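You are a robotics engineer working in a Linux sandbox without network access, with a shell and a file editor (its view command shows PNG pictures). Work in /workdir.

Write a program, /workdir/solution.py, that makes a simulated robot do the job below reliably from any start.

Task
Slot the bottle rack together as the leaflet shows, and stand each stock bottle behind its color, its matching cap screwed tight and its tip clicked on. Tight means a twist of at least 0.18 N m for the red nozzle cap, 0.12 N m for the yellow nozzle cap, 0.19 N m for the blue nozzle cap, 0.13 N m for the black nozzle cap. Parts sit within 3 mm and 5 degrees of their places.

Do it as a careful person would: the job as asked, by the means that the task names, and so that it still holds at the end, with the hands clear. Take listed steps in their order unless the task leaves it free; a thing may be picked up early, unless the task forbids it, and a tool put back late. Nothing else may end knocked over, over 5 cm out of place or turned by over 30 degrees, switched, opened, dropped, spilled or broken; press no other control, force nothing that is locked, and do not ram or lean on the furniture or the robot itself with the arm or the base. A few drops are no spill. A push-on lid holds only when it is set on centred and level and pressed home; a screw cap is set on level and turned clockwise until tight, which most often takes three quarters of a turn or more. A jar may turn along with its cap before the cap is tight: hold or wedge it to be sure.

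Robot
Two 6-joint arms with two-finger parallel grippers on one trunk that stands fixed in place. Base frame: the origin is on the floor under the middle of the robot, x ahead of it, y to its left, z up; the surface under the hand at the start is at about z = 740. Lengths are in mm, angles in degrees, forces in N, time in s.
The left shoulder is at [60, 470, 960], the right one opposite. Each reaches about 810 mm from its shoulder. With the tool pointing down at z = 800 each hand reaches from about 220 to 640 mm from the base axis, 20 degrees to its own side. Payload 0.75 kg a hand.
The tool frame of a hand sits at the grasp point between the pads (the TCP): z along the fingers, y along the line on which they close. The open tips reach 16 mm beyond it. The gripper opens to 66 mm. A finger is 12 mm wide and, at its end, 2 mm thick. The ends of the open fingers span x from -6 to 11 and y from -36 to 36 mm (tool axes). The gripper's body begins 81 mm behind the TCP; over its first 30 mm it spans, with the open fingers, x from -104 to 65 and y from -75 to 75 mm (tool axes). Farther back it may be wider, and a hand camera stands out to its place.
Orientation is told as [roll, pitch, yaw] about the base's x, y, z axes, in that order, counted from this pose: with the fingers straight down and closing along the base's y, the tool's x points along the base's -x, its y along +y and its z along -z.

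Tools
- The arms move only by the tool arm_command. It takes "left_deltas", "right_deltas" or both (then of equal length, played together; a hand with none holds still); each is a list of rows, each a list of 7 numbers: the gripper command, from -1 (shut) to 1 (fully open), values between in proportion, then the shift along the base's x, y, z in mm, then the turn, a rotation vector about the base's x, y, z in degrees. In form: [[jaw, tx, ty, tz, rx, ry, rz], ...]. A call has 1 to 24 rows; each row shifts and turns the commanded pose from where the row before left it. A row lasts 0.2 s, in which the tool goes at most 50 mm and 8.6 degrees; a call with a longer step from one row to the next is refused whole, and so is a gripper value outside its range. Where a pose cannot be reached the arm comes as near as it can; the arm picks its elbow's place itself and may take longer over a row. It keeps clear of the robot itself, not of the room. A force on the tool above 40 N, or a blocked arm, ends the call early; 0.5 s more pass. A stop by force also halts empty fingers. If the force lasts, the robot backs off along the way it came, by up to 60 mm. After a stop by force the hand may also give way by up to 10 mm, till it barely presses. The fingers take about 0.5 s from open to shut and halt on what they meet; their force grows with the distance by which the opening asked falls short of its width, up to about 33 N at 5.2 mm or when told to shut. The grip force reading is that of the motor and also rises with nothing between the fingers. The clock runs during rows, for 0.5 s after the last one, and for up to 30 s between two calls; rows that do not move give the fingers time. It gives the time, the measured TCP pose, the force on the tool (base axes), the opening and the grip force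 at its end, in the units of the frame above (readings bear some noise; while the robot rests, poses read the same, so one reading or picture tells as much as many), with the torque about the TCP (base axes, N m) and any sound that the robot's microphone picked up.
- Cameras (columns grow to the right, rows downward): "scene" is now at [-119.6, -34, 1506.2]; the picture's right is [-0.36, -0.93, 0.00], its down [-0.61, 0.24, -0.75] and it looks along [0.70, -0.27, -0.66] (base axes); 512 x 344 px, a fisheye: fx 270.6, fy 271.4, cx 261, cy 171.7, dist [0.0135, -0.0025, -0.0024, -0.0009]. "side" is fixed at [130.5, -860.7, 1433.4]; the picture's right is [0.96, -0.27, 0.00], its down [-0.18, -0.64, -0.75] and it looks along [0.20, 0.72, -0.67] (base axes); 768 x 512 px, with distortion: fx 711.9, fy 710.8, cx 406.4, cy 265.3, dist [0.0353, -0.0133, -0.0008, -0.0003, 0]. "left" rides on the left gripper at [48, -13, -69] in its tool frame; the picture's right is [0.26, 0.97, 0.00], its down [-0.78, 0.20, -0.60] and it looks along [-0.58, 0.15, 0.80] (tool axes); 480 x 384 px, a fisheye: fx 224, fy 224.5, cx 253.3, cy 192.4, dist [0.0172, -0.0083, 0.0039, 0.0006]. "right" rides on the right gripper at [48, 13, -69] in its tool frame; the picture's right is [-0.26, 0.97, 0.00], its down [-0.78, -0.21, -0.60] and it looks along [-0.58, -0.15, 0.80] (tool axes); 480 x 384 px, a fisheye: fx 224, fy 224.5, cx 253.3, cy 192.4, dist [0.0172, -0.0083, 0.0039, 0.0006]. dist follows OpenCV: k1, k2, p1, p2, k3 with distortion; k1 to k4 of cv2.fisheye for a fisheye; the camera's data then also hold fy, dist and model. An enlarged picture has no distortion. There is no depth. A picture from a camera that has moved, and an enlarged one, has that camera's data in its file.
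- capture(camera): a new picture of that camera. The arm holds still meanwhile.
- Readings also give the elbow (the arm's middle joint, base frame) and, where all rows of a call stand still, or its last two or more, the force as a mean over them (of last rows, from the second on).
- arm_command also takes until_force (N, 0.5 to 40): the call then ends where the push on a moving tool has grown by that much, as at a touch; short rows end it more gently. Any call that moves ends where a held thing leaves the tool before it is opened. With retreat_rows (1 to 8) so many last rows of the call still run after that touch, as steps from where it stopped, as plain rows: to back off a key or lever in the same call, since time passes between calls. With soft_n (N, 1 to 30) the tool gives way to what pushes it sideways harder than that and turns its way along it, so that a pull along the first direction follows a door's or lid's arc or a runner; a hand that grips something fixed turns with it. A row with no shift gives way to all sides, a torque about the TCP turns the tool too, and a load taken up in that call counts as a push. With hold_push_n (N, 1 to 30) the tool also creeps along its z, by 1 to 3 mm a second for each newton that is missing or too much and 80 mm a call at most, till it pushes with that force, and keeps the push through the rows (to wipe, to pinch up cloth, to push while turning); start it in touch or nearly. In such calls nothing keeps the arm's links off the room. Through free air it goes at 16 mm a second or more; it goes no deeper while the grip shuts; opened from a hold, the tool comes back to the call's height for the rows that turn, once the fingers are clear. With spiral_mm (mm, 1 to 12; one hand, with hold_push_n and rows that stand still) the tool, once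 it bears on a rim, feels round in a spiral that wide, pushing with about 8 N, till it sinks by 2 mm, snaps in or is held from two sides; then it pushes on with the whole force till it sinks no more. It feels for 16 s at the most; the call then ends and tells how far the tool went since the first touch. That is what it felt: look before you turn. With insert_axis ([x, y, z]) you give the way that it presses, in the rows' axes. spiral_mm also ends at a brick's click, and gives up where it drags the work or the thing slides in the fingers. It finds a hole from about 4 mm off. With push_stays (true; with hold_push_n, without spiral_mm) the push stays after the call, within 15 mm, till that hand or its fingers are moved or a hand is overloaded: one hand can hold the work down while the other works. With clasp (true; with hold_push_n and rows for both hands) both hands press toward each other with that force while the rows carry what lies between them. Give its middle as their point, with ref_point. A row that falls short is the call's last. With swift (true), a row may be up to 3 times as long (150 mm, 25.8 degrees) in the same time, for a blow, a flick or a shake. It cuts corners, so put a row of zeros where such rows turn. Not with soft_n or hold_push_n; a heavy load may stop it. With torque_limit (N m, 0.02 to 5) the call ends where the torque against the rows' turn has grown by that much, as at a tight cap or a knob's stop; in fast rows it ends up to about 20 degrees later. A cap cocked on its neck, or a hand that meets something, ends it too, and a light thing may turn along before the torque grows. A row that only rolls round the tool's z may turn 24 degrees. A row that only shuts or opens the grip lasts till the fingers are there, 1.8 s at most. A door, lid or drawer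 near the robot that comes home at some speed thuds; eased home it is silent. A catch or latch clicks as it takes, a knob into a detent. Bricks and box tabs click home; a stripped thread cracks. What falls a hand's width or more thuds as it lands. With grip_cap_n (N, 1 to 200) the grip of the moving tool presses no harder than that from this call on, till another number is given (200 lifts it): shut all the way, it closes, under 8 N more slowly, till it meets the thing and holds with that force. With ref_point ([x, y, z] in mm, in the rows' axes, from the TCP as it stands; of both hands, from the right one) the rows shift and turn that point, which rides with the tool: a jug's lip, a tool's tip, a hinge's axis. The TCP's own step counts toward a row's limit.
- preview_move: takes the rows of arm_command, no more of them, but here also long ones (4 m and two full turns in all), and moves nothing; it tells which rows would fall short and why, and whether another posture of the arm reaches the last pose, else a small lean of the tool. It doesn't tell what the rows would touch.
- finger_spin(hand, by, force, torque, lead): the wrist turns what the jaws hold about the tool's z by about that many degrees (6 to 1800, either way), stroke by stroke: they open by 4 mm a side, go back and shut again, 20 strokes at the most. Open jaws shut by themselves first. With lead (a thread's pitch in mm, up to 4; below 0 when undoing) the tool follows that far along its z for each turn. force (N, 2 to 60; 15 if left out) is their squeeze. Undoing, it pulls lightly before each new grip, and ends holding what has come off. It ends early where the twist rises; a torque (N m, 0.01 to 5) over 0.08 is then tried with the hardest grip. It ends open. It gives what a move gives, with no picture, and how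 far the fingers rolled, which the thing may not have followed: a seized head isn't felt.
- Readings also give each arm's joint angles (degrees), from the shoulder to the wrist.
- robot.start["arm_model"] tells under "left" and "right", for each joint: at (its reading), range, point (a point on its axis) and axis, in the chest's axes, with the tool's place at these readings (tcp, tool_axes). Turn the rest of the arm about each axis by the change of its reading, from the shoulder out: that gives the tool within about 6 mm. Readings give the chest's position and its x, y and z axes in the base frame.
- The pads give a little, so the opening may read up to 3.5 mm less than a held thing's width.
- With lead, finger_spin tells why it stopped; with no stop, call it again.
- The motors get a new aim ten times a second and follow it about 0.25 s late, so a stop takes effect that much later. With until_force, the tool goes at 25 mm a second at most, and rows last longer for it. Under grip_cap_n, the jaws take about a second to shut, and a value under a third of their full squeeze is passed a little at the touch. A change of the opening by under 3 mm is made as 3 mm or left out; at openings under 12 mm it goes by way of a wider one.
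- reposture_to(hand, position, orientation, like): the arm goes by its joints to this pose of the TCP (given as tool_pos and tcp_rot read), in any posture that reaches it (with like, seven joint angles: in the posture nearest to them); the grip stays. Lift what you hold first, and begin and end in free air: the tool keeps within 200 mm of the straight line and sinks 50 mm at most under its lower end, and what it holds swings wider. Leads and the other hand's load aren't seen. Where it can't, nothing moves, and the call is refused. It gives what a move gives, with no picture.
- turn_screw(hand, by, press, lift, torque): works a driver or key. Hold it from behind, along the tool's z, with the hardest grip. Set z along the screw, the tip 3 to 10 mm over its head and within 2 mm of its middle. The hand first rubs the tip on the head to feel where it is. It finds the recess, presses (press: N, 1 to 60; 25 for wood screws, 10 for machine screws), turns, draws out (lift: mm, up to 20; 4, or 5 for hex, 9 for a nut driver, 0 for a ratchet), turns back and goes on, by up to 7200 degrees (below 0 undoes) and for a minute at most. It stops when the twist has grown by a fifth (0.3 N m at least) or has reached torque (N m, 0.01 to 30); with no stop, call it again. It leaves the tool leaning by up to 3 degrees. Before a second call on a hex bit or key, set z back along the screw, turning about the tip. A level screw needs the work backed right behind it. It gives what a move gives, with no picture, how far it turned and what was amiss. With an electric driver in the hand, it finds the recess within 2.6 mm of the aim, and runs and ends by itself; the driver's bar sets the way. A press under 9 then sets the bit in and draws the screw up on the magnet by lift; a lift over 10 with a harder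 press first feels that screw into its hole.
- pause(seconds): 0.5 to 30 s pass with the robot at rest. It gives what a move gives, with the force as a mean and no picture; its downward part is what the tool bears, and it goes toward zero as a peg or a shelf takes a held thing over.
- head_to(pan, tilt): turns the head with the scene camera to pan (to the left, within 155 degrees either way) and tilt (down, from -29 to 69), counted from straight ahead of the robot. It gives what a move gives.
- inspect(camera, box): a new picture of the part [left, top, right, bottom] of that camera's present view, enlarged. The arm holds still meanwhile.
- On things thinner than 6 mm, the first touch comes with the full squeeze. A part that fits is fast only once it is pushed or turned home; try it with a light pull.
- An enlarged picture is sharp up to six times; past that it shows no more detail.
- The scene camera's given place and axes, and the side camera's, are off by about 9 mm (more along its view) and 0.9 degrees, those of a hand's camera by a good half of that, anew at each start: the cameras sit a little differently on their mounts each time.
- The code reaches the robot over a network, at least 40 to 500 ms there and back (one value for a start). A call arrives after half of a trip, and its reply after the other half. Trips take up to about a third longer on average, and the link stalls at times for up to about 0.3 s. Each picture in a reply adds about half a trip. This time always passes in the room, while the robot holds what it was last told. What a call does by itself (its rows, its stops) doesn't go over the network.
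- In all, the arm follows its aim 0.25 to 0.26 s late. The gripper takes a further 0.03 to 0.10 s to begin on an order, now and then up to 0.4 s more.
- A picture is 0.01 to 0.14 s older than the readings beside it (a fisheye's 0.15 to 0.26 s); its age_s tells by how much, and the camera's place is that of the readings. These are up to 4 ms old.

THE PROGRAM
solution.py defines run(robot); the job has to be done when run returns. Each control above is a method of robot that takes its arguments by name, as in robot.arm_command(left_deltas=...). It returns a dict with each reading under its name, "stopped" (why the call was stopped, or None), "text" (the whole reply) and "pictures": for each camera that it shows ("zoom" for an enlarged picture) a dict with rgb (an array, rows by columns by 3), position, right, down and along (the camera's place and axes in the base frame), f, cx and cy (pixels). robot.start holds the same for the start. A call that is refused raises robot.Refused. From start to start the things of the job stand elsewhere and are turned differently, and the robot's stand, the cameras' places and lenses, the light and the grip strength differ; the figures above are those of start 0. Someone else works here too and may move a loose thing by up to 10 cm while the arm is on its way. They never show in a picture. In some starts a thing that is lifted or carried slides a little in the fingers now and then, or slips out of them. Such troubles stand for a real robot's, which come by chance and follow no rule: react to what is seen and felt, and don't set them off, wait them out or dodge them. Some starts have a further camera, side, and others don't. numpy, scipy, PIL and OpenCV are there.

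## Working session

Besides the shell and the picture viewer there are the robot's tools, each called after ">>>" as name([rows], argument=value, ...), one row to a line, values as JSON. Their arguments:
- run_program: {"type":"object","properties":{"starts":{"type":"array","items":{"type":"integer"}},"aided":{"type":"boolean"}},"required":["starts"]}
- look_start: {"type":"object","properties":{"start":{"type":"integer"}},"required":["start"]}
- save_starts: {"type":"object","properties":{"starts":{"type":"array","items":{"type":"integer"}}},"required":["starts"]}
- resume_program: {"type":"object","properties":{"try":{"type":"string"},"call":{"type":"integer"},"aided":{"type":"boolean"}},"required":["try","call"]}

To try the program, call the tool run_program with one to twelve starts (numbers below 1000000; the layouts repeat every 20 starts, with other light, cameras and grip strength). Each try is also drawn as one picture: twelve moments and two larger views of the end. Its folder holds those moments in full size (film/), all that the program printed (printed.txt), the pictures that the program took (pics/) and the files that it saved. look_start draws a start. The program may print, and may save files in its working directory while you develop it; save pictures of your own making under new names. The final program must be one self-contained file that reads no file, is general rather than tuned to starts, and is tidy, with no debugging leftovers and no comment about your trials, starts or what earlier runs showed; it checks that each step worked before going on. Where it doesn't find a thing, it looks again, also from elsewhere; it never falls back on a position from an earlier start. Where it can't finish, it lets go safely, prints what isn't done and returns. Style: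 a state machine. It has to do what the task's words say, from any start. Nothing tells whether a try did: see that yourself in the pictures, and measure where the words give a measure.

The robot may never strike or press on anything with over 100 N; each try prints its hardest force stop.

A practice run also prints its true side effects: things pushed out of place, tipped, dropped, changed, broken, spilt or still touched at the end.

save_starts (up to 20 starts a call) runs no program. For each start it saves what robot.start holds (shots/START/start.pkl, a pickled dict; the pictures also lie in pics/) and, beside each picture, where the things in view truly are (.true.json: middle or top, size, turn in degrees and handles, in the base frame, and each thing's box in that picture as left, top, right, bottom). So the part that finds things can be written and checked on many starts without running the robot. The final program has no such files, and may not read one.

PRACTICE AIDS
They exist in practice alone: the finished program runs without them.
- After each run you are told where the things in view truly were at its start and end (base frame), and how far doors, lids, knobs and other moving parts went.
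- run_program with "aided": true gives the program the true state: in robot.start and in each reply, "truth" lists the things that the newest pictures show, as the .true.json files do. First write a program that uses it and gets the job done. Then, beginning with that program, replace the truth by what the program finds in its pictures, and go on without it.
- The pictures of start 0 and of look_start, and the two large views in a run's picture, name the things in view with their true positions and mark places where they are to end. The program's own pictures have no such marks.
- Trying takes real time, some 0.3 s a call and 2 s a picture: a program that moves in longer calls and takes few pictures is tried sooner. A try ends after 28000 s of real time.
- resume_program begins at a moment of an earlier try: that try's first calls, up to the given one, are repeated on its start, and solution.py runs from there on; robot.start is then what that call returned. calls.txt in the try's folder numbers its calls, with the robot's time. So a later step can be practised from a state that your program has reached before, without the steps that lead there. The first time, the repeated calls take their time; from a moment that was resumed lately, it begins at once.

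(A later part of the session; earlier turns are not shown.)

```bash
cd /workdir && cat src/e_world.py src/f_scene.py
```

```text
# ---------------------------------------------------------------- what stands where

TABLE_TOP, MAT_TOP = 740.0, 748.0
TABLE_MIDDLE = vec(380, 0, TABLE_TOP)
PLANAR = [0, 1, 5]
CAMERA_SLACK = np.diag(vec(0.5, 0.5, 0.5, 0.15, 0.15, 0.15) ** 2)


def levelled(T, before):
    """The pose T with the height and tilt that the thing had before."""
    change = T[:3, :3] @ before[:3, :3].T
    return pose((T[0, 3], T[1, 3], before[2, 3]), rot_z(heading(change[:, 0])) @ before[:3, :3])


def covariance(spread, R=np.eye(3), lever=np.zeros(3)):
    """The covariance, in the base axes, of a pose that shifts along and turns about the axes R,
    which meet `lever` away from it."""
    axes = block_diag(R, R)
    axes[:3, 3:] = np.radians(np.cross(R.T, lever)).T
    return axes @ np.diag(np.square(spread)) @ axes.T


class Thing:
    """A part of the job. It rests by itself at `own`, or sits on a host at `seat`."""

    def __init__(self, kind, colour, shape):
        self.kind, self.colour, self.shape = kind, colour, shape
        self.name = f"{colour} {kind}" if colour else kind
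        self.round = isinstance(shape, Turned)
        self.own = self.resting = self.host = self.seat = self.last_seen = None
        self.riders, self.fast = [], False

    @property
    def T(self):
        return self.own if self.host is None else self.host.T @ self.seat

    @property
    def middle(self):
        return apply(self.T, self.shape.middle)

    @property
    def stands(self):
        return self.T[2, 2] > 0.9

    @property
    def known(self):
        return self.host.known if self.host else self.own is not None

    @property
    def lineage(self):
        """What carries it, from the table up, and itself."""
        return (self.host.lineage if self.host else []) + [self]

    def put(self, T):
        if self.host is None:
            self.own = T
        else:
            self.seat = inv(self.host.T) @ T

    def rest(self, T):
        self.forget()
        self.own = self.resting = T

    def mount(self, host, seat):
        self.forget()
        self.host, self.seat = host, seat
        host.riders.append(self)

    def forget(self):
        if self.known:
            self.last_seen = self.middle
        if self.host is not None:
            self.host.riders.remove(self)
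        self.own, self.host, self.fast = None, None, False

    def lookalikes(self):
        """Poses that are easily taken for the present one."""
        if self.host is None and (self.kind == "divider" or self.round and not self.stands):
            return [nudged(self.T, vec(0, 0, 0, 0, 0, 180), self.middle)]
        return []

    def parts(self, without=()):
        """Its shape and those of all that it carries."""
        return [(self.shape, np.eye(4))] + [(shape, rider.seat @ place) for rider in self.riders if rider not in without
                                            for shape, place in rider.parts(without)]

    def rests(self):
        """The ways in which it can rest on a level top, with its middle over the origin; standing first."""
        ways = [np.eye(3)] + ([rot_y(90)] if self.round else [] if self.kind == "base" else [rot_x(90), rot_x(-90)])
        return [pose(np.r_[-(R @ self.shape.middle)[:2], -round((self.shape.points @ R[2]).min() - 0.2) if k else 0], R)
                for k, R in enumerate(ways)]


class Table:
    """A map of the bare table top and of the leaflet behind the work, made from a view from the head."""

    CELL, LOW, HIGH = 3.0, vec(150, -600), vec(820, 780)

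    def __init__(self, view, camera, things):
        xs, ys = (np.arange(self.LOW[k], self.HIGH[k], self.CELL) for k in (0, 1))
        grid = np.dstack([*np.meshgrid(xs, ys, indexing="ij"), np.full((len(xs), len(ys)), TABLE_TOP)])
        uv = view.project(apply(inv(camera), grid))
        looks = view.sample(cv2.GaussianBlur(view.features, (0, 0), 1.2), uv)
        base = next(thing for thing in things if thing.kind == "base")
        covered = view.sample(hidden_by(view, camera, [Body(base.shape, base.T)], 4).astype(np.float32), uv)[..., 0]
        reach = base.shape.gap(apply(inv(base.T), grid.reshape(-1, 3))).reshape(uv.shape[:2])
        under = ((cv2.dilate(covered, np.ones((5, 5))) > 0) & (reach < 60)) | (reach < 18)
        miss = looks - np.median(looks[~under & (reach < 70)], axis=0)
        change = cv2.morphologyEx(looks, cv2.MORPH_GRADIENT, np.ones((3, 3))).max(-1)
        even = change < max(0.075, 2.5 * np.median(change[~under & (reach < 70)]))
        bare = even & (np.hypot(miss[..., 0], miss[..., 1]) < 0.09) & (miss[..., 2] > -0.55) & view.shows(uv)
        bare = cv2.morphologyEx((bare | under).astype(np.uint8), cv2.MORPH_OPEN, np.ones((7, 7)))
        _, labels = cv2.connectedComponents(bare, connectivity=4)
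        bare = (labels == np.bincount(labels[reach < 10]).argmax()).astype(np.uint8)
        self.bare = cv2.dilate(cv2.morphologyEx(bare, cv2.MORPH_CLOSE, np.ones((9, 9))), np.ones((3, 3))) > 0
        self.space = self.CELL * (cv2.distanceTransform(np.pad(self.bare, 1).astype(np.uint8), cv2.DIST_L2, 5)[1:-1, 1:-1] - 0.5)
        last = median_filter(xs[-1 - self.bare[::-1].argmax(0)] * self.bare.any(0), 9)
        foot = np.flatnonzero((last > base.T[0, 3] + 30) & (np.abs(np.roll(last, 6) - np.roll(last, -6)) < 24))
        self.far = np.full(len(ys), self.HIGH[0])
        if len(foot):
            nearest = foot[np.abs(ys[:, None] - ys[foot]).argmin(1)]
            self.far = np.where(np.abs(ys - ys[nearest]) < 150, last[nearest], self.far)
        for thing in things:
            beside = np.abs(ys - thing.middle[1]) < 40
            self.far[beside] = np.maximum(self.far[beside], thing.middle[0] + 35)

    def index(self, points):
        cell = np.rint((np.asarray(points)[..., :2] - self.LOW) / self.CELL).astype(int)
        return tuple(np.moveaxis(np.clip(cell, 0, np.array(self.bare.shape) - 1), -1, 0))

    def room(self, points):
        """How far the bare top reaches around the points."""
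        return self.space[self.index(points)]

    def floor(self, points):
        return np.where(self.bare[self.index(points)], TABLE_TOP, MAT_TOP)

    def before_leaflet(self, points):
        far = self.far[self.index(points)[1]]
        return np.where(far < self.HIGH[0] - 20, far + 0.25 * (points[..., 2] - TABLE_TOP) - points[..., 0], 1e3)


def spots_around(centre, reach, thing):
    """A grid of places for a thing's middle; `reach` is a radius or half the sides of a box."""
    step = spot_stride(thing.shape)
    half = np.ones(2) * reach
    offsets = np.dstack(np.meshgrid(*[np.arange(-h, h + step, step) for h in half])).reshape(-1, 2)
    if np.isscalar(reach):
        offsets = offsets[np.linalg.norm(offsets, axis=1) <= reach]
    return np.asarray(centre[:2]) + offsets


def find(view, camera, thing, spots, others, rests=None, count=1, hidden=None):
    """The best poses for the thing on the spots, each with a verdict from 0 to 1."""
    hidden = hidden_by(view, camera, others) if hidden is None else hidden
    found = []
    for rest in rests or thing.rests():
        for T in candidates(view, camera, thing.shape, rest, spots, hidden, 2 * count + 4):
            body = Body(thing.shape, T, vec(6, 6, 0.5, 0.3, 0.3, 8))
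            refine([view], camera, [body] + others, None, (8, 5, 3, 2.5))
            points, materials, weights = stencil(thing.shape, body.T, camera[:3, 3])
            uv = view.project(apply(inv(camera), points))
            open_to_view = view.shows(uv, 0) & (view.sample(hidden.astype(np.float32), uv[None]).ravel() < 0.5)
            inside = open_to_view & (weights > 0)
            colour = view.odds_at(uv[open_to_view], materials[open_to_view]) @ weights[open_to_view] / max(weights[inside].sum(), 0.5)
            if body.seen >= 8:
                found.append((math.sqrt(max(colour, 0) * body.agreement * body.seen / (body.seen + 3)), levelled(body.T, T)))
    best = []
    for verdict, T in sorted(found, key=lambda item: -item[0]):
        if all(np.linalg.norm(apply(T, thing.shape.middle) - apply(U, thing.shape.middle)) > 25 for _, U in best):
            best.append((verdict, T))
    return best[:count]


def in_sight(view, camera, T, shape, farthest=1500.0):
    local = apply(inv(camera) @ T, shape.middle)
    distance = np.linalg.norm(local)
    slack = 0.6 * shape.radius * view.focal[0] / max(distance, 1.0)
    return local[2] > -shape.radius and distance < farthest and bool(view.shows(view.project(local), -slack))


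def matched(bodies):
    return sum(body.seen * (body.agreement - 0.4) for body in bodies if body.spread is not None)


class Survey:
    """A Kalman filter over the errors of arms and head and the places of the untouched things."""

    def __init__(self, eyes, things):
        self.blocks, spreads = {}, []
        for owner in eyes + things:
            spread = owner.doubt if owner in eyes else vec(30, 30, 6)
            self.blocks[owner] = np.arange(len(spread)) + sum(map(len, spreads))
            spreads.append(spread)
        self.P = np.diag(np.concatenate(spreads) ** 2)

    def correct(self, H, S, offset, posterior):
        gain = self.P @ H.T @ np.linalg.inv(S)
        step = gain @ offset
        self.P = self.P - gain @ (S - posterior) @ gain.T
        for owner, block in self.blocks.items():
            if isinstance(owner, Thing):
                owner.own = pose(owner.own[:3, 3] + (*step[block][:2], 0), rot_z(step[block][2]) @ owner.own[:3, :3])
            else:
                owner.error = owner.error + step[block]

    def seat_camera(self, arm, view):
        """Finds how the camera sits on the hand, from the outline of the open fingers."""
        block, expected = self.blocks[arm][11:], arm.eye()
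        H = np.eye(len(self.P))[block]
        S = H @ self.P @ H.T + 1e-3 * np.eye(6)
        fingers = Body(fingers_shape(round(arm.read("opening"), 1)), np.eye(4), np.full(6, 0.01))
        step, _ = search(view, expected, patches(view, expected, [fingers], [0]), expected[:3, 3], S, rounds=6)
        camera = inv(nudged(np.eye(4), step, expected[:3, 3])) @ expected
        camera, posterior = refine([view], camera, [fingers], S, (6, 3, 2), [expected, np.eye(4)], noise=1.5)
        if fingers.agreement < 0.5:
            return False
        self.correct(H, S, deviation(camera, expected), posterior[:6, :6])
        return True

    def absorb(self, eye, view, things, farthest=1500.0):
        """Takes in one picture. Returns the things that it confirmed."""
        expected = eye.camera(view)
        around = [thing for thing in things if in_sight(view, expected, thing.T, thing.shape)]
        marks = [thing for thing in around if thing in self.blocks and in_sight(view, expected, thing.T, thing.shape, farthest)]
        lever = np.stack([deviation(eye.camera(view, eye.error + 0.01 * e), expected) / 0.01 for e in np.eye(len(eye.error))], 1)
        starts = [expected]
        while marks:
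            H = np.zeros((6 * len(marks) + 6, len(self.P)))
            H[:6, self.blocks[eye]] = lever
            for slot, thing in enumerate(marks, 1):
                H[6 * slot + np.array(PLANAR), self.blocks[thing]] = 1
            S = H @ self.P @ H.T + block_diag(CAMERA_SLACK, *[covariance(footing_spread(0.3, 0.2))] * len(marks))

            def scene(camera):
                bodies = [Body(thing.shape, thing.T, np.ones(6) if thing in marks else None) for thing in marks + [t for t in around if t not in marks]]
                if isinstance(eye, Arm):
                    bodies.append(eye.fingers())
                    bodies[-1].T = camera @ inv(expected) @ bodies[-1].T
                return bodies

            if len(starts) == 1:
                spread = S[:6, :6] + np.diag([S[6, 6], S[7, 7], 1, 0, 0, 0]).clip(0, 150)
                step, _ = search(view, expected, patches(view, expected, scene(expected), range(len(marks))), expected[:3, 3], spread, rounds=7)
                starts.append(inv(nudged(np.eye(4), step, expected[:3, 3])) @ expected)
            fits = []
            for start in starts:
                bodies = scene(start)
                fits.append((bodies, *refine([view], start, bodies, S, (10, 6, 4, 2.5), [expected] + [t.T for t in marks], noise=2.0)))
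            bodies, camera, posterior = max(fits, key=lambda fit: matched(fit[0]))
            good = [thing for thing, body in zip(marks, bodies) if body.seen >= 8 and body.agreement > 0.6]
            if len(good) == len(marks):
                offset = np.concatenate([deviation(camera, expected)] + [deviation(b.T, t.T) for t, b in zip(marks, bodies)])
                if offset @ np.linalg.solve(S, offset) > 60 + 8 * len(marks):
                    return []
                self.correct(H, S, offset, posterior)
                return marks
            marks, starts = good, [camera, expected]
        return []


def footing_spread(shift, twist):
    """How far a standing thing may be from where it is thought to be."""
    return vec(shift, shift, 0.5, 0.3, 0.3, twist)


HEAD_SPAN = (170, -560), (780, 760)
PLATFORM_FRONT, PLATFORM_TOP, SHOULDERS, SHOULDER_RADIUS = 172.0, 848.0, vec(60, 470), 70.0
GRIP_SPREAD, SLID_SPREAD = vec(1.0, 0.3, 1.0, 0.5, 1.5, 0.5), vec(4, 0.4, 5, 1, 10, 1)
SEAT_SPREAD = {"divider": vec(1, 1, 3, 1.5, 1.5, 1), "rail": vec(1, 1, 3, 1.5, 1.5, 1), "bottle": vec(1.5, 1.5, 0.7, 0.7, 0.7, 0.1),
               "cap": vec(0.7, 0.7, 3, 3, 3, 0.1), "tip": vec(0.5, 0.5, 3, 3, 3, 0.1)}
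Fit = collections.namedtuple("Fit", "camera bodies free slid")


def convincing(body):
    return body.seen >= 12 and body.agreement > 0.5


def refuted(body):
    return body.seen >= 25 and body.agreement < 0.3


class Scene:
    """The parts of the job and the table that they stand on."""

    def __init__(self):
        self.base, self.rail = Thing("base", None, BASE), Thing("rail", None, RAIL)
        self.dividers = [Thing("divider", None, DIVIDER) for _ in STATIONS]
        self.bottles, self.caps, self.tips = ({colour: Thing(kind, colour, shapes[colour]) for colour in COLORS}
                                              for kind, shapes in (("bottle", BOTTLE), ("cap", CAP), ("tip", TIP)))
        self.things = [self.base, *self.dividers, self.rail, *self.bottles.values(), *self.caps.values(), *self.tips.values()]
        self.table = None

    @property
    def known(self):
        return [thing for thing in self.things if thing.known]

    def bodies(self, apart=()):
        """A body for each thing that can move by itself or is listed, with what it carries."""
        units = [thing for thing in self.known if thing.host is None or thing.kind == "bottle" or thing in apart]
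        return {thing: Body(thing.parts(units), thing.T) for thing in units}

    def clearance(self, balls, without=()):
        """The least gap from the balls to the table, and that to everything else."""
        centres, radii = balls[:, :3], balls[:, 3]
        platform = box_gap((centres[:, ::2] - (PLATFORM_FRONT, PLATFORM_TOP))[None])
        shoulder = np.hypot(centres[:, 0] - SHOULDERS[0], np.abs(centres[:, 1]) - SHOULDERS[1]) - SHOULDER_RADIUS
        gap = (np.minimum.reduce([self.table.before_leaflet(centres), platform, shoulder]) - radii).min()
        for thing in self.known:
            if thing not in without:
                near = np.linalg.norm(centres - thing.middle, axis=1) - radii < thing.shape.radius + min(gap, 40)
                if near.any():
                    gap = min(gap, (thing.shape.gap(apply(inv(thing.T), centres[near])) - radii[near]).min())
        return (centres[:, 2] - radii - self.table.floor(centres)).min(), gap

    def spot(self, view, camera, things, centres, reach, least, others=(), rests=slice(None)):
        """Looks in one view for things of one shape around the centres; those found come to rest there."""
        first = things[0]
        spots = spots_around(np.mean(centres, 0), np.ptp(centres, axis=0)[:2] / 2 + reach, first)
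        if np.isscalar(reach):
            spots = spots[np.linalg.norm(spots[:, None] - np.array(centres)[:, :2], axis=2).min(1) < reach]
        spots = np.c_[spots, np.full(len(spots), TABLE_TOP if first.kind == "base" else MAT_TOP)]
        if self.table is not None and first.kind != "base":
            spots[:, 2] = self.table.floor(spots)
            spots = spots[self.table.before_leaflet(spots) > 0]
        found = find(view, camera, first, spots, [*self.bodies().values(), *others], first.rests()[rests], len(things))
        note("spot", first.name, [(round(v, 2), T[:3, 3].round().tolist(), round(T[2, 2])) for v, T in found])  # dev
        for thing, (verdict, T) in zip(things, found):
            if verdict > least:
                thing.rest(T)
        return all(thing.known for thing in things)

    def look(self, arm, *targets, shift=2.5):
        """Measures the targets, what carries them and the thing in the hand, all as the hand sees them.
        Returns the fitted body of each."""
        view = arm.picture()
        expected, tool = arm.camera(view), arm.tool()
        chain = list(dict.fromkeys(thing for target in targets for thing in target.lineage))
        for thing in chain:
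            if thing.host is None:
                thing.own = levelled(thing.own, thing.resting)
        doubt = self.joint_doubt(chain, shift)

        def attempt(starts, wander=False, slide=False):
            units = self.bodies(chain)
            free, joint = [units.pop(thing) for thing in chain], doubt
            for body, T in zip(free, starts):
                body.T, body.spread = T, np.ones(6)
            groups = [(range(len(chain)), covariance(footing_spread(8, 4)))] if wander else []
            if arm.held:
                free.append(Body(arm.held.parts(), tool @ arm.first_grip, np.ones(6), rides=True))
                lever = tool[:3, :3] @ (arm.first_grip[:3, 3] - PAD)
                joint = block_diag(doubt, covariance(SLID_SPREAD if slide else GRIP_SPREAD, tool[:3, :3], lever))
                groups += [([len(chain)], joint[-6:, -6:])] if slide else []
            bodies = free + [body for thing, body in units.items() if in_sight(view, expected, thing.T, thing.shape, 450)] + [arm.fingers()]
            for group, spread in groups:
                pivot = bodies[group[0]].T[:3, 3]
                step, _ = search(view, expected, patches(view, expected, bodies, group), pivot, spread)
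                for k in group:
                    bodies[k].T = nudged(bodies[k].T, step, pivot)
            camera, _ = refine([view], expected, bodies, joint, (10, 6, 4, 2.5))
            return Fit(camera, bodies, free, slide)

        starts = [[thing.T for thing in chain]] + [[T] for thing in chain if len(chain) == 1 for T in thing.lookalikes()]
        best = max(map(attempt, starts), key=lambda fit: matched(fit.free))
        fits = [best]  # dev
        if any(body.agreement < 0.7 for body in best.free[:len(chain)]):
            wider = [attempt(start, wander=True) for start in starts]
            fits += wider  # dev
            best = max([best] + wider, key=lambda fit: matched(fit.free) + 8 * (fit is best))
        if arm.held and (best.free[-1].agreement < 0.9 or arm.held.kind == "tip"):
            slid = attempt([expected @ inv(best.camera) @ body.T for body in best.free[:len(chain)]], slide=True)
            fits += [slid]  # dev
            if slid.free[-1].agreement > best.free[-1].agreement + 0.07 and matched(slid.free[-1:]) > matched(best.free[-1:]):
                best = slid
        seen(self, arm, view, best, expected, chain, fits)  # dev
        found = dict(zip(chain + [arm.held], best.free))
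        for thing in chain:
            if any(convincing(found[other]) for other in chain if thing in other.lineage):
                thing.put(expected @ inv(best.camera) @ found[thing].T)
        if arm.held and convincing(found[arm.held]):
            arm.grip = arm.eye() @ inv(best.camera) @ found[arm.held].T
            arm.first_grip = arm.grip if best.slid else arm.first_grip
        compare(self, arm, chain)  # dev
        return found

    @staticmethod
    def joint_doubt(chain, shift):
        """The covariance of the camera and of things that move along with what carries them."""
        spreads = [covariance(SEAT_SPREAD[thing.kind] if thing.host else footing_spread(shift, shift / 2)) for thing in chain]
        links = np.eye(6 * len(chain))
        for (i, thing), (j, host) in itertools.product(enumerate(chain), repeat=2):
            if host in thing.lineage[:-1]:
                links[6 * i:6 * i + 6, 6 * j:6 * j + 6] = np.eye(6)
                links[6 * i:6 * i + 3, 6 * j + 3:6 * j + 6] = np.radians(np.cross(np.eye(3), thing.T[:3, 3] - host.T[:3, 3])).T
        return block_diag(2 * CAMERA_SLACK, links @ block_diag(*spreads) @ links.T) if chain else 2 * CAMERA_SLACK

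    def confirm(self, arm, target, shift=2.5):
        """Measures the target, or at least what carries it; raises Lost where the picture tells otherwise."""
        found = self.look(arm, target, shift=shift)
        for thing in target.lineage:
            above = [found[other] for other in target.lineage if thing in other.lineage]
            if not any(map(convincing, above)) and (thing.host is None or refuted(found[thing])):
                raise Lost(thing)
```

```bash
cd /workdir && cat src/g_plan.py
```

```text
# ---------------------------------------------------------------- planning

PAD = vec(FINGER_MIDDLE, 0, 8)
# How far above its place a thing is first brought.
ENTRY = {"base": 12.0, "divider": 75.0, "rail": 75.0, "bottle": 68.0, "cap": 30.0, "tip": 32.0}
# Where round things are held: height, how far from the fingers' ends, width there, and a cost.
WAISTS = {"bottle": [(74, 11, 46.8, 0), (100, 5.5, 26.0, 5)], "cap": [(7.5, 5, 32.4, 0)], "tip": [(12, 6, 12.5, 0)]}
AROUND, APART, CRUISE = 18.0, 12.0, 900.0
# A bottle is lifted by its cap and held from the side; the hand on the cap sweeps drums (radius, from what height).
LIFT, SIDE_GRIP, STAND_OFF = 45.0, 52.0, 75.0
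TURNING_HAND = np.array([(34, 0), (55, 40), (69, 80), (80, 89), (116, 112)], float)
LOOSE_CAP, TIGHT_CAP, TIP_SEAT = BOTTLE_HEIGHT - 7.0, BOTTLE_HEIGHT - 12.0, 18.5
Grip = collections.namedtuple("Grip", "cost T width")
Plan = collections.namedtuple("Plan", "cost arm grip width spin goal")


def hand_balls(T, opening):
    """The hand's balls at the tool pose T, the more generous the farther from the fingers' ends."""
    beads = hand_beads(round(opening))
    return np.c_[apply(T, beads[:, :3]), beads[:, 3] + 0.05 * (FINGER_END - beads[:, 2])]


def load_balls(T, shape):
    points = apply(T, shape.points[::max(1, len(shape.points) // 150)])
    return np.c_[points, np.zeros(len(points))]


def pinch(point, R, depth):
    """The pose, in the tool's frame, of a thing whose `point` lies between the pads, `depth` from their ends."""
    return inv(pose(point, R) @ pose((-FINGER_MIDDLE, 0, depth - FINGER_END)))


def grips(thing):
    """The ways to hold a thing."""
    if thing.round:
        leans = (0, 15, 25, 32, 40) if thing.stands else (0, 10, 20, 35, 45, 50, 55, 60, 70, 90)
        return [Grip(cost + 0.12 * abs(lean) + 2 * (lean < 0), pinch((0, 0, height), tool_rotation(0, lean), depth), width)
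                for height, depth, width, cost in WAISTS[thing.kind] for lean in sorted({*leans, *(-lean for lean in leans)})]
    places = {"base": [(x, HALF_SPAN, RACK_TOP - 8, 0.06 * abs(x)) for x in (-85.5, -28.5, 28.5, 85.5)],
              "divider": [(11, 0, DIVIDER_HEIGHT - 5, 0)],
              "rail": [(x, 0, RAIL_HEIGHT - 8, 0) for x in (-26, 26)]}[thing.kind]
    return [Grip(cost + 0.4 * abs(lean), pinch(point, tool_rotation(yaw, lean), 12), 6.0)
            for *point, cost in places for yaw in (0, 180) for lean in (0, -12, 12, -24, 24)]


def spins(thing, T):
    """The turns about its own axis after which a thing at T can be taken with level jaws."""
    if not thing.round:
        return [np.eye(4)]
    if T[2, 2] > 0.99:
        return [pose(R=rot_z(angle)) for angle in range(0, 360, 15)]
    return [pose(R=rot_z(heading(T[2, :2]) + angle)) for angle in (0, 180)]


def laid_out(x, y, yaw, local):
    """For arrays of places and headings, where the local points come to lie on the table."""
    flat = (x + 1j * y)[..., None] + np.exp(1j * np.radians(yaw))[..., None] * (np.array(local) @ (1, 1j))
    return np.stack([flat.real, flat.imag, np.full(flat.shape, TABLE_TOP)], -1)


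class Planner:
    """Chooses grasps, places and paths that the arms can manage without touching anything."""

    def __init__(self, scene, left, right):
        self.scene, self.left, self.right, self.arms = scene, left, right, (left, right)

    def awkwardness(self, arm, T, rise, opening, without=()):
        """A cost for coming down by `rise` to the tool pose T."""
        q = arm.solve(T)
        cost = max(arm.strain(q), arm.strain(arm.solve(shifted(T, UP * rise), q)) / 2) if arm.strain(q) < math.inf else math.inf
        if cost < math.inf:
            floor, gap = self.scene.clearance(hand_balls(T, opening), without)
            cost = cost + 1.5 * max(0, 6 - gap) if min(floor, gap) > 0.3 else math.inf
        return cost

    def off_the_floor(self, T, grip):
        """The grip on a thing at T, moved up until the fingers' ends are clear of what it rests on."""
        tool = T @ inv(grip)
        ends = apply(tool, [(x, 0, FINGER_END) for x in (-1, 9)])
        return inv(shifted(tool, UP * max(0, self.scene.table.floor(T[:3, 3]) + 2 - ends[:, 2].min()))) @ T

    def grasp(self, thing, goals, by=()):
        """The cheapest way for an arm to take the thing and bring it to one of the goals, or None.
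        `by` are poses that the thing has to pass through."""
        best = None
        for arm, (cost, nominal, width) in itertools.product(self.arms, sorted(grips(thing), key=lambda grip: grip.cost)):
            if best is not None and cost > best.cost:
                continue
            takes = []
            for spin in spins(thing, thing.T):
                grip = self.off_the_floor(thing.T @ spin, nominal)
                takes.append((self.awkwardness(arm, thing.T @ spin @ inv(grip), 45, width + AROUND), grip, spin))
            taking, grip, spin = min(takes, key=lambda item: item[0])
            if taking < math.inf and arm.route([T @ inv(grip) for T in by], near=arm.solve(thing.T @ spin @ inv(grip))) is not None:
                placing, goal = self.placing(arm, thing, grip, width, goals)
                if cost + taking + placing < (best.cost if best else math.inf):
                    best = Plan(cost + taking + placing, arm, grip, width, spin, goal)
        return best

    def placing(self, arm, thing, grip, width, goals):
        """The cost and pose of the handiest goal for a thing held with that grip."""
        choices = [goal @ spin for goal in goals for spin in spins(thing, goal)]
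        return min(((self.awkwardness(arm, T @ inv(grip), ENTRY[thing.kind], width + APART, [thing]), T) for T in choices),
                   key=lambda item: item[0], default=(math.inf, None))

    def free_places(self, thing, rest):
        """Poses in which the thing could rest that way on bare table near the middle, with room for a hand around it."""
        table = self.scene.table
        yaws = [0] if thing.round and rest[2, 2] > 0.9 else np.arange(0, 360, 45)
        x, y, yaw = np.meshgrid(np.arange(270.0, 620, 15), np.arange(-420.0, 540, 15), yaws)
        footprint = laid_out(x, y, yaw, load_balls(rest, thing.shape)[::6, :2])
        fits = (table.room(footprint).min(-1) > 6) & (table.before_leaflet(footprint).min(-1) > 70)
        rack = [other for other in self.scene.known if other.lineage[0] is self.scene.base]
        places = []
        for k in sorted(np.flatnonzero(fits), key=lambda k: math.dist((x.flat[k], y.flat[k]), TABLE_MIDDLE[:2])):
            T = pose((x.flat[k], y.flat[k], TABLE_TOP), rot_z(yaw.flat[k])) @ rest
            if all(np.linalg.norm(deviation(T, U)) > 44 for U in places):
                balls = load_balls(T, thing.shape)[::3]
                beside_rack = min(other.shape.gap(apply(inv(other.T), balls[:, :3])).min() for other in rack) if rack else 100
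                if beside_rack > 70 and self.scene.clearance(balls, [thing])[1] > 35:
                    places.append(T)
            if len(places) == 10:
                break
        return places

    def stopovers(self, thing, rest, goal):
        """The best free places from which the thing, resting that way, can be taken to the goal."""
        own, found = thing.own, []
        for thing.own in self.free_places(thing, rest):
            plan = self.grasp(thing, [goal])
            found += [(plan.cost, thing.own)] if plan else []
        thing.own = own
        return [T for cost, T in found if cost < min(cost for cost, _ in found) + 8]

    def side_grip(self, T):
        """The handiest pose and joint angles of the right hand for holding a bottle at T from behind the rack,
        under the left hand; or None."""
        arm, options = self.right, []
        lifted = [thing for thing in self.scene.known if np.linalg.norm((thing.T - T)[:2, 3]) < 10 and thing.round]
        for lean, askew in itertools.product((79, 83, 87), range(-16, 17, 4)):
            yaw = heading(self.scene.base.T[:3, 1]) + 180 + askew
            tool = pose(T[:3, 3]) @ inv(pinch((0, 0, SIDE_GRIP), tool_rotation(yaw, lean), 6))
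            waiting = tool @ pose((0, 0, -STAND_OFF))
            balls = np.vstack([hand_balls(tool, 55), hand_balls(waiting, 55)])
            beside, above = np.linalg.norm(balls[:, :2] - T[:2, 3], axis=1), balls[:, 2] - T[2, 3] - TIGHT_CAP
            apart = (box_gap(np.dstack([beside - TURNING_HAND[:, :1], TURNING_HAND[:, 1:] - above])) - balls[:, 3]).min()
            gap = min(apart, *self.scene.clearance(balls, lifted))
            for bend in (1, -1) if gap > -1 else ():
                like = bend * np.eye(6)[4]
                strain = max(arm.strain(arm.solve(U, like)) for U in (tool, waiting))
                options.append((strain + 8 * (bend * arm.q[4] < 0) + 0.3 * abs(askew) + 2 * max(0, 12 - gap), tool, arm.solve(waiting, like)))
        cost, *best = min(options, key=lambda option: option[0], default=[math.inf])
        return best if cost < math.inf else None

    def gap_at(self, arm, q):
        T = arm.tool(q)
        balls = hand_balls(T, max(arm.read("opening"), (arm.jaw + 1) * FULL_OPENING / 2))
        if arm.held:
            balls = np.vstack([balls, load_balls(T @ arm.grip, arm.held.shape)])
        theirs = hand_balls((self.left if arm is self.right else self.right).tool(), FULL_OPENING)
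        apart = np.linalg.norm(balls[:, None, :3] - theirs[:, :3], axis=2) - balls[:, 3:] - theirs[:, 3]
        return min(apart.min(), *self.scene.clearance(balls))

    def raised(self, arm, q, height):
        """Joint angles with the tool lifted to that height, drawn toward the shoulder if need be."""
        T = arm.tool(q)
        if T[2, 3] > height - 5:
            return q
        inward = unit((arm.chain.shoulder - T[:3, 3]) * (1, 1, 0))
        for pull in range(0, 200, 15):
            higher = arm.solve(shifted(T, UP * (height - T[2, 3]) + pull * inward), q)
            if arm.strain(higher) < math.inf:
                return higher
        return q - (0, math.degrees((height - T[2, 3]) / 500), 0, 0, 0, 0)

    def travel(self, arm, T, like=None):
        """Takes the tool to T by the joints, as high over the things as it has to."""
        start, end = arm.q, arm.solve(T, like)
        if end is None:
            raise Trouble(f"the {arm.name} arm can't reach {T[:3, 3].round()}")
        needed = min(22.0, self.gap_at(arm, start) - 1.5, self.gap_at(arm, end) - 1.5)
        low = min(arm.tool()[2, 3], T[2, 3])
        if not arm.held and np.linalg.norm((arm.tool() - T)[:2, 3]) > 120:
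            low = max(low, CRUISE)
        ways = []
        for height in low + np.arange(0, 330, 30):
            corners = [start, self.raised(arm, start, height), self.raised(arm, end, height), end]
            ways.append((min(self.least_gap(arm, a, b) for a, b in zip(corners, corners[1:])), corners))
            if ways[-1][0] > needed:
                break
        gap, corners = max(ways, key=lambda way: way[0])
        if gap < min(needed, 3):
            raise Trouble(f"the {arm.name} arm finds no free way to {T[:3, 3].round()}")
        arm.follow([q for before, q in zip(corners, corners[1:]) if np.abs(q - before).max() > 0.01 for _ in range(2)] or [end])
        if np.abs(arm.q - end).max() > 15:
            note("  astray", arm.q.round(), end.round())  # dev
            arm.repost(T, end)

    def least_gap(self, arm, first, last):
        length = np.abs((last - first) * (10, 10, 8, 4, 4, 2.5)).max()
        return min((self.gap_at(arm, first + (last - first) * way / length) for way in np.arange(20, length, 20)), default=math.inf)

    def vantage(self, arm, point, distance, spin=0.0, lean=0.0, toward=0.0):
        """A free tool pose from which the hand's camera looks down on the point, or None."""
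        bearing = heading(point - arm.chain.shoulder)
        for further, reach in itertools.product((0, 40), (0, 15, -15, 30)):
            R = rot_z(bearing) @ rot_y(-reach) @ rot_z(toward) @ rot_y(-lean) @ rot_z(spin - toward) @ DOWN
            T = pose(point - 30 * R[:, 0] - (distance + further) * R[:, 2], R)
            if arm.strain(arm.solve(T)) < 20 and min(self.scene.clearance(hand_balls(T, FULL_OPENING))) > 25:
                return T
        return None

    def rack_costs(self, x, y, yaw):
        """How badly the rack would stand at these places: the left arm has to reach straight down on all of it
        from the rail's side, the right one has to reach its cells from above and behind, and it needs bare table."""
        def beyond(reach, local, arm):
            away = np.linalg.norm((laid_out(x, y, yaw, local) - arm.chain.shoulder)[..., :2], axis=-1)
            return np.maximum(0, away.max(-1) - reach)

        table, left, right = self.scene.table, self.left, self.right
        cells, stations = [(at, 0) for at in CELLS.values()], [(at, 0) for at in STATIONS]
        wrists = [(at, 197) for at in CELLS.values()]
        nearest = laid_out(x, y, yaw, [(at, 197 + STAND_OFF) for at in CELLS.values()])[..., 0].min(-1)
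        room = table.room(laid_out(x, y, yaw, list(itertools.product(np.linspace(-132, 132, 7), (-48, 0, 48))))).min(-1)
        ahead = table.before_leaflet(laid_out(x, y, yaw, stations + wrists)).min(-1)
        outward = np.degrees(np.arctan2(y - left.chain.shoulder[1], x - left.chain.shoulder[0]))
        return (0.3 * beyond(600, cells, right) + 1.5 * beyond(700, cells, right) + 3.0 * beyond(535, wrists, right)
                + 1.5 * np.maximum(0, PLATFORM_FRONT + 10 - nearest)
                + 1.0 * beyond(550, stations, left) + 3.0 * beyond(555, cells, left) + 0.4 * np.abs(wrap(yaw + 90 - outward))
                + 2.0 * np.maximum(0, 14 - room) + 200 * (room < 1) + 1.0 * np.maximum(0, 95 - ahead))

    def rack_places(self):
        """Poses for the rack's base with their costs, best first."""
        x, y, yaw = np.meshgrid(np.arange(260.0, 640, 10), np.arange(-120.0, 320, 10), np.arange(0.0, 360, 7.5))
        costs = self.rack_costs(x, y, yaw)
        places = []
        for k in np.argsort(costs, axis=None)[:3000]:
            T = pose((x.flat[k], y.flat[k], TABLE_TOP), rot_z(yaw.flat[k]))
            if all(np.linalg.norm(deviation(T, U) * (1, 1, 1, 2, 2, 2)) > 28 for _, U in places):
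                places.append((costs.flat[k], T))
            if len(places) == 16:
                break
        return places

    def sweep(self, start, end):
        """Poses by which the base, lifted a little, gets from start to end clear of the other things; or None."""
        base = self.scene.base
        turning = wrap(heading(end[:3, 0]) - heading(start[:3, 0]))
        middle = (start[:3, 3] + end[:3, 3]) / 2
        riders = [thing for thing in self.scene.known if base in thing.lineage]
        for detour in [(0, 0)] + [(r * math.cos(a), r * math.sin(a)) for r in (30, 60) for a in np.arange(8) * math.pi / 4]:
            poses = [pose(start[:3, 3] * (1 - s) ** 2 + (middle + 2 * vec(*detour, 0)) * 2 * s * (1 - s) + end[:3, 3] * s ** 2 + UP * ENTRY["base"],
                          rot_z(turning * s) @ start[:3, :3]) for s in np.linspace(0, 1, 13)]
            gaps = [self.scene.clearance(load_balls(T, BASE), riders)[1] for T in poses]
            if min(gaps) > min(15, gaps[0] - 2, gaps[-1] - 2):
                return poses
        return None
```

```bash
cd /workdir && cat src/h_skills.py
```

```text
# ---------------------------------------------------------------- handling

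PRESS = 3.5
TIGHT = {"red": 0.18, "yellow": 0.12, "blue": 0.19, "black": 0.13}


class Fitting:
    """Guides the thing in an arm's hand relative to its seat on a host. Offsets are along the seat's
    axes; it tilts about the point `pivot` along the seat's x."""

    def __init__(self, scene, arm, host, seat, pivot=0.0):
        self.scene, self.arm, self.host, self.seat, self.pivot = scene, arm, host, seat, pivot

    @property
    def frame(self):
        return self.host.T @ self.seat @ pose((self.pivot, 0, 0))

    def tool(self, height, along=0.0, across=0.0, roll=0.0, pitch=0.0, yaw=0.0):
        offset = pose((along, across, height), rot_z(yaw) @ rot_y(pitch) @ rot_x(roll))
        return self.frame @ offset @ pose((-self.pivot, 0, 0)) @ inv(self.arm.grip)

    @property
    def offset(self):
        return deviation(inv(self.frame) @ self.arm.load @ pose((self.pivot, 0, 0)), np.eye(4))

    @property
    def height(self):
        return self.offset[2]

    def go(self, height, pace=5.0, touching=False, **offsets):
        self.arm.move(self.tool(height, **offsets), pace=pace, touching=touching)
        note("  go", round(height, 1), *(f"{k[:2]}{v:.1f}" for k, v in offsets.items()), self.offset.round(1), self.arm.read("force"))  # dev

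    def look(self):
        self.scene.confirm(self.arm, self.host)

    def hover(self, height, within=0.5, **offsets):
        """Lines the thing up at that height, by sight."""
        for _ in range(3):
            self.go(height + 2, **offsets)
            aim = self.tool(height, **offsets)
            self.look()
            if np.linalg.norm(deviation(self.tool(height, **offsets), aim)) < 3:
                break
        self.arm.settle(self.tool(height, **offsets), within, apply(self.arm.grip, (self.pivot, 0, 0)))
        note("  hover", self.offset.round(1))  # dev

    def feel(self, level, steps):
        """Bears lightly on an edge at that level and goes through the offsets until the thing drops past it."""
        self.go(level - PRESS, 2.5, True, **steps[0])
        for offsets in steps:
            if self.height < level - 4.2:
                return True
            self.go(self.height - PRESS, 1.0, True, **offsets)
        return self.height < level - 4.2


class Hands:
    """What the arms can do with the parts."""

    def __init__(self, link, scene):
        self.link, self.scene = link, scene
        self.left, self.right = self.arms = Arm(link, "left"), Arm(link, "right")
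        self.planner = Planner(scene, *self.arms)

    @staticmethod
    def parking(arm):
        side = math.copysign(1, arm.chain.shoulder[1])
        return pose(arm.chain.shoulder + (140, 290 * side, 140), tool_rotation(40 * side))

    def park(self, arm):
        if np.linalg.norm(arm.tool()[:3, 3] - self.parking(arm)[:3, 3]) > 40:
            self.planner.travel(arm, self.parking(arm))

    def travel(self, arm, T):
        self.park(self.right if arm is self.left else self.left)
        self.planner.travel(arm, T)

    def look_down_on(self, point, distance, spins):
        """Yields an arm each time that its camera has been brought over the point."""
        for spin in spins:
            for arm in sorted(self.arms, key=lambda arm: (np.linalg.norm(point - arm.chain.shoulder) + 0.3 * np.linalg.norm(point - arm.tool()[:3, 3]))):
                T = self.planner.vantage(arm, point, distance, spin)
                if T is not None and not arm.held:
                    arm.jaw = 1.0
                    self.travel(arm, T)
                    yield arm
                    break

    def examine(self, thing):
        """Takes a close look from above, to tell how a thing stands or lies."""
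        middle, across = thing.middle, thing.T[:3, 1] * (1, 1, 0) * (not thing.round)
        aside = math.copysign(75, across @ (TABLE_MIDDLE - middle)) * across
        for arm in self.look_down_on(middle + aside, 55 + 0.8 * thing.shape.radius, (0, 70, -70)):
            view = arm.picture()
            thing.forget()
            if self.scene.spot(view, arm.camera(view), [thing], [middle], 22 + 0.2 * thing.shape.radius, 0.45, [arm.fingers()]):
                return self.scene.confirm(arm, thing)
        raise Lost(thing)

    def review(self, thing, arm=None):
        """Measures a thing that sits on another, from more sides if need be. Returns whether it was seen."""
        arms = itertools.chain([arm] if arm else [], self.look_down_on(thing.middle, 75 + 0.5 * thing.shape.radius, (0, 80, -80)))
        return any(convincing(self.scene.look(arm, thing)[thing]) for arm in arms)

    def take(self, thing, plan):
        """Takes hold of the thing and lifts it free. Returns False if it lies too far off for the plan."""
        arm, planned = plan.arm, thing.T

        def tool(height):
            return shifted(thing.T @ plan.spin @ inv(plan.grip), UP * height)

        arm.jaw = jaw_for(plan.width + AROUND)
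        self.travel(arm, tool(65 if thing.kind == "bottle" else 45))
        for height, shift, pace in ((16, 4, 12), (0, 1.5, 7)):
            self.scene.confirm(arm, thing, shift)
            if np.linalg.norm(deviation(thing.T, planned)) > 12:
                arm.move(shifted(arm.tool(), UP * (30 - height)), pace=12)
                return False
            arm.move(tool(height), pace=pace)
        arm.settle(tool(0), 0.6, PAD)
        self.shut(arm, thing, plan.width)
        between = inv(arm.tool()) @ thing.T @ plan.spin
        thing.forget()
        arm.held = thing
        arm.grip = arm.first_grip = shifted(plan.grip, (apply(between @ inv(plan.grip), PAD) - PAD) * (1, 0, 1))
        arm.move(shifted(arm.tool(), UP * (12 if thing.kind == "base" else 18)), pace=4)
        if thing.kind != "base":
            arm.move(shifted(arm.tool(), UP * 30), pace=15)
        return True

    @staticmethod
    def shut(arm, thing, width):
        arm.width = width
        arm.set_opening(0)
        note("  shut", thing.name, arm.read("opening"), arm.read("grip_force"))  # dev
        if not arm.grips:
            raise Trouble(f"the fingers did not close on the {thing.name}")

    @staticmethod
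    def let_go(arm, rise):
        arm.relax()
        arm.set_opening(arm.width + APART)
        arm.held = None
        arm.move(shifted(arm.tool(), UP * 20), pace=7)
        if rise > 20:
            arm.move(shifted(arm.tool(), UP * (rise - 20)), pace=20)

    def withdraw(self, arm):
        """Backs a hand off from whatever it is at, with its load if it has one."""
        if not arm.held:
            arm.set_opening(max(arm.read("opening") + 10, 24))
        T = arm.tool()
        if T[2, 2] > -0.4 and not arm.held:
            arm.move(T @ pose((0, 0, -STAND_OFF)), pace=10)
        else:
            arm.move(arm.tool(self.planner.raised(arm, arm.q, min(T[2, 3] + 70, 960))), pace=12)

    def set_down(self, arm, T):
        """Lowers the thing in the hand to the pose T on the table and leaves it there."""
        thing = arm.held
        arm.move(shifted(T, UP * 6) @ inv(arm.grip), pace=10)
        arm.move(shifted(T, -UP * 2) @ inv(arm.grip), pace=2.5, touching=True)
        thing.rest(levelled(arm.load, T))
        self.let_go(arm, 55)
        self.scene.confirm(arm, thing, shift=4)

    def carry_base(self, arm, way):
        arm.move(*[T @ inv(arm.grip) for T in way[1:]], pace=20)
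        self.set_down(arm, shifted(way[-1], -UP * ENTRY["base"]))

    def put_aside(self, arm, places=()):
        """Puts the thing in the hand down on one of the places, or else on any free one, standing if it can."""
        thing = arm.held
        self.scene.look(arm)
        for choice in itertools.chain([places], (self.planner.free_places(thing, rest) for rest in thing.rests())):
            cost, goal = self.planner.placing(arm, thing, arm.grip, arm.width, choice)
            if cost < math.inf:
                self.travel(arm, shifted(goal, UP * 30) @ inv(arm.grip))
                return self.set_down(arm, goal)
        raise Trouble(f"there is no place to put the {thing.name} down")

    def approach(self, arm, host, seat, height, pivot=0.0, **offsets):
        """Brings the thing in the hand over its seat, turned as suits the arm."""
        thing = arm.held
        cost, goal = self.planner.placing(arm, thing, arm.grip, arm.width, [host.T @ seat])
        if cost == math.inf:
            raise Trouble(f"the {thing.name} can't be brought to its place as it is held")
        fit = Fitting(self.scene, arm, host, inv(host.T) @ goal, pivot)
        self.travel(arm, fit.tool(height, **offsets))
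        fit.look()
        return fit

    def leave_on(self, fit, seat, rise):
        fit.arm.held.mount(fit.host, seat)
        self.let_go(fit.arm, rise)

    def slot_in(self, arm, seat):
        """Halves a divider into the wall, or the rail into the dividers: a tilted edge is swept across
        the slots till it drops in, then its low end is slid along till the first notch catches."""
        divider = arm.held.kind == "divider"
        top, notch = (53.0, 27.3) if divider else (50.0, 22.0)
        way = 1 if divider else -math.copysign(1, inv(arm.grip)[0, 3])
        fit = self.approach(arm, self.scene.base, seat, top + 28, HALF_SPAN * divider, along=-3 * way)
        self.enter_slots(fit, top, -3 * way)
        fit.pivot = HALF_SPAN if divider else -way * STATIONS[-1]
        for attempt in range(4):
            tilted = dict(along=-way * (2.5 + attempt % 2), pitch=-5.0 * way)
            fit.go(notch + 9, 5, True, **tilted)
            fit.look()
            fit.go(notch + 3, 3, True, **tilted)
            if (self.catch_wall if divider else self.catch_dividers)(fit, notch, way, **tilted):
                break
        else:
            raise Trouble(f"the notches of the {arm.held.name} do not meet")
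        fit.go(fit.height - 1, 4)
        fit.look()
        fit.go(6, 4, True)
        for yaw in (0, 0, 2, -2, 0) if divider else (0, 0):
            fit.go(min(fit.height, 0) - PRESS, 2.5, True, yaw=yaw)
            if fit.height < 1.0 and yaw == 0:
                break
        self.leave_on(fit, seat, 55)

    @staticmethod
    def enter_slots(fit, top, along):
        arm = fit.arm
        side = min((1, -1), key=lambda s: arm.strain(arm.solve(fit.tool(top, roll=6 * s))))
        for _ in range(4):
            fit.hover(top + 7, 1.0, along=along, across=1.5 * side, roll=6 * side)
            if fit.feel(top, [dict(along=along, across=side * y, roll=6 * side) for y in np.arange(1.5, -10, -1.5)]):
                return fit.go(fit.height - 1, 4, along=along)
        raise Trouble(f"the {arm.held.name} does not enter its slot")

    @staticmethod
    def catch_wall(fit, notch, way, along, pitch):
        return fit.feel(notch, [dict(along=along + way * x, pitch=pitch) for x in np.arange(0, 9, 1.5)])

    @staticmethod
    def catch_dividers(fit, notch, way, along, pitch):
        """The rail gives in the fingers, so its low end is swept at a set height; then it is levelled and shaken in."""
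        fit.go(notch - PRESS, 2.5, True, along=along, pitch=pitch)
        for x in (2, 5, 8):
            fit.go(notch - PRESS, 1.0, True, along=way * x, pitch=pitch)
        fit.go(notch - 9, 2.5, True, along=way * 3, pitch=0.6 * pitch)
        fit.go(notch - 9, 2.5, True, along=way * 3, pitch=0.2 * pitch)
        fit.pivot, low_end = 0.0, fit.pivot
        if fit.feel(notch - 2, [dict(along=way * x) for x in (2, 0, -3, -6, 0, 3, 6)]):
            return True
        fit.pivot = low_end
        return False

    def lower_into(self, arm, host, seat, mouth, within):
        """Lowers a round thing into or onto its host, whose mouth is that far above the seat."""
        fit = self.approach(arm, host, seat, mouth + 25)
        for attempt in range(6):
            nudge = dict(zip(("along", "across"), 1.2 * (attempt > 1) * rot_z(90 * attempt)[:2, 0]))
            fit.hover(mouth + 5, within, **nudge)
            fit.go(mouth - 7, 2.5, True, **nudge)
            if fit.height < mouth - 2.5:
                return fit
        raise Trouble(f"the {arm.held.name} does not go into its place")

    def stand_in(self, arm, seat):
        fit = self.lower_into(arm, self.scene.base, seat, RACK_TOP - FLOOR_TOP, 0.7)
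        fit.go(8, 8)
        fit.go(-2.5, 4, True)
        self.leave_on(fit, seat, 62)

    def set_on(self, arm, bottle, seat):
        fit = self.lower_into(arm, bottle, seat, BOTTLE_HEIGHT - LOOSE_CAP, 0.5)
        fit.go(-2.5, 5, True)
        self.leave_on(fit, seat, 45)

    def click_on(self, arm, cap, seat):
        self.link.sounds.clear()
        fit = self.lower_into(arm, cap, seat, CAP_HEIGHT - TIP_SEAT, 0.4)
        fit.go(2, 2.5)
        for force in (4, 8, 12, 16, 21, 26, 32):
            if not self.link.heard("snap", "click"):
                arm.send([arm.bearing(arm.solve(fit.tool(min(fit.height, 3) - 2), arm.q), force)] * 3)
                note("  press", force, fit.offset.round(1), arm.read("force"))  # dev
        if not self.link.heard("snap", "click"):
            raise Trouble(f"the {arm.held.name} does not click on")
        self.leave_on(fit, seat, 40)


class Screwing:
    """The left hand runs a cap down, then lifts its bottle by it, so that the right hand can hold the
    bottle from the side while the cap is turned tight."""

    def __init__(self, hands, cap):
        self.hands, self.scene, self.cap, self.bottle = hands, hands.scene, cap, cap.host
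        self.arm, self.holder = hands.left, hands.right
        self.clockwise = self.arm.chain.side * np.eye(6)[5]
        lifted = shifted(self.bottle.T, UP * LIFT)
        side = hands.planner.side_grip(lifted)
        if side is None:
            raise Trouble(f"the {self.bottle.name} can't be held from the side")
        self.side, self.posture = shifted(side[0], -lifted[:3, 3]), side[1]
        note("side", self.posture.round())  # dev

    def over(self, height):
        at = self.cap.T[:3, 3]
        return pose(at + UP * (FINGER_END + 1 + height), tool_rotation(heading(at - self.arm.chain.shoulder) + 130))

    def beside(self, back, lift=0.0):
        return shifted(self.side, self.bottle.T[:3, 3] + UP * lift) @ pose((0, 0, -back))

    @property
    def twist(self):
        return abs(self.arm.read("ft_torque")[2])

    def take_places(self):
        self.arm.jaw, self.holder.jaw = jaw_for(32.4 + APART), jaw_for(55)
        waiting = self.beside(STAND_OFF, LIFT)
        if np.abs(self.holder.q - self.posture).max() > 45:
            self.hands.park(self.arm)
        self.hands.planner.travel(self.holder, waiting, self.posture)
        self.hands.planner.travel(self.arm, self.over(48))
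        self.scene.confirm(self.arm, self.cap, shift=4)

    def grip_cap(self):
        self.arm.move(self.over(18), pace=12)
        self.scene.confirm(self.arm, self.cap, shift=1.5)
        self.arm.move(self.over(0), pace=6)
        self.arm.settle(self.over(0), 0.6, PAD * (0, 0, 1))
        self.hands.shut(self.arm, self.cap, 32.4)

    def run_down(self):
        """Turns stroke by stroke until the cap sinks no more. Returns the twist that the wrist's friction shows."""
        arm = self.arm
        for stroke in range(6):
            self.grip_cap()
            q, heights, twists = arm.q, [], []
            for angle in (5, 70, 140, 210, 280):
                arm.send([arm.bearing(q + angle * self.clockwise, 20)] * 2)
                heights.append(arm.tool()[2, 3])
                twists.append(self.twist)
            note("  stroke", self.cap.seat[:3, 3].round(1), (np.array(heights) - heights[0]).round(1), twists, arm.read("opening"))  # dev
            self.hands.let_go(arm, 20)
            self.cap.seat = shifted(self.cap.seat, UP * (heights[-1] - heights[0]))
            arm.follow([arm.q + (q - arm.q) * self.clockwise ** 2] * 2)
            self.scene.confirm(arm, self.cap)
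            if heights[2] - heights[-1] < 0.7 and self.cap.seat[2, 3] < TIGHT_CAP + 2.5:
                return float(np.median(twists[1:]))
        raise Trouble(f"the {self.cap.name} does not run down its thread")

    def tighten(self, friction):
        arm, holder, bottle = self.arm, self.holder, self.bottle
        self.grip_cap()
        seat, low = bottle.seat, arm.tool()
        home = shifted(low, apply(bottle.host.T, (CELLS[bottle.colour], 0, FLOOR_TOP)) - bottle.T[:3, 3])
        try:
            arm.move(shifted(low, UP * LIFT), pace=7)
            bottle.put(shifted(bottle.T, (arm.tool() - low)[:3, 3]))
            self.hold()
            self.turn_tight(friction)
        finally:
            bottle.seat = seat
            arm.relax()
            holder.set_opening(55)
            holder.move(self.beside(STAND_OFF, LIFT), pace=10)
            arm.move(pose(home[:3, 3] + UP * 8, arm.tool()[:3, :3]), pace=7)
            arm.move(pose((*home[:2, 3], low[2, 3] - 2), arm.tool()[:3, :3]), pace=4, touching=True)
            self.hands.let_go(arm, 45)

    def hold(self):
        for back, shift in ((35, 4), (0, 1.5)):
            self.scene.confirm(self.holder, self.bottle, shift)
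            self.holder.move(self.beside(back), pace=8)
        self.holder.settle(self.beside(0), 0.8, PAD)
        self.hands.shut(self.holder, self.bottle, 46.8)

    def turn_tight(self, friction):
        arm, needed = self.arm, friction + 1.5 * TIGHT[self.cap.colour] + 0.05
        q, angle, twists = arm.q, 0.0, [0.0]
        while angle < 200 and arm.grips:
            angle += 2.5 if twists[-1] > friction + 0.06 or angle < 5 else 5.0
            arm.send([q + arm.sag + angle * self.clockwise] * 2)
            twists.append(self.twist)
            note("  turn", angle, round((arm.q - q) @ self.clockwise, 1), twists[-1], round(needed, 2), self.holder.read("ft_torque")[2], arm.read("opening"))  # dev
            if min(twists[-2:]) > needed - 0.03 and twists[-1] > needed or min(twists[-8:]) > friction + 1.2 * TIGHT[self.cap.colour]:
                return
        raise Trouble(f"the {self.cap.name} does not get tight")
```

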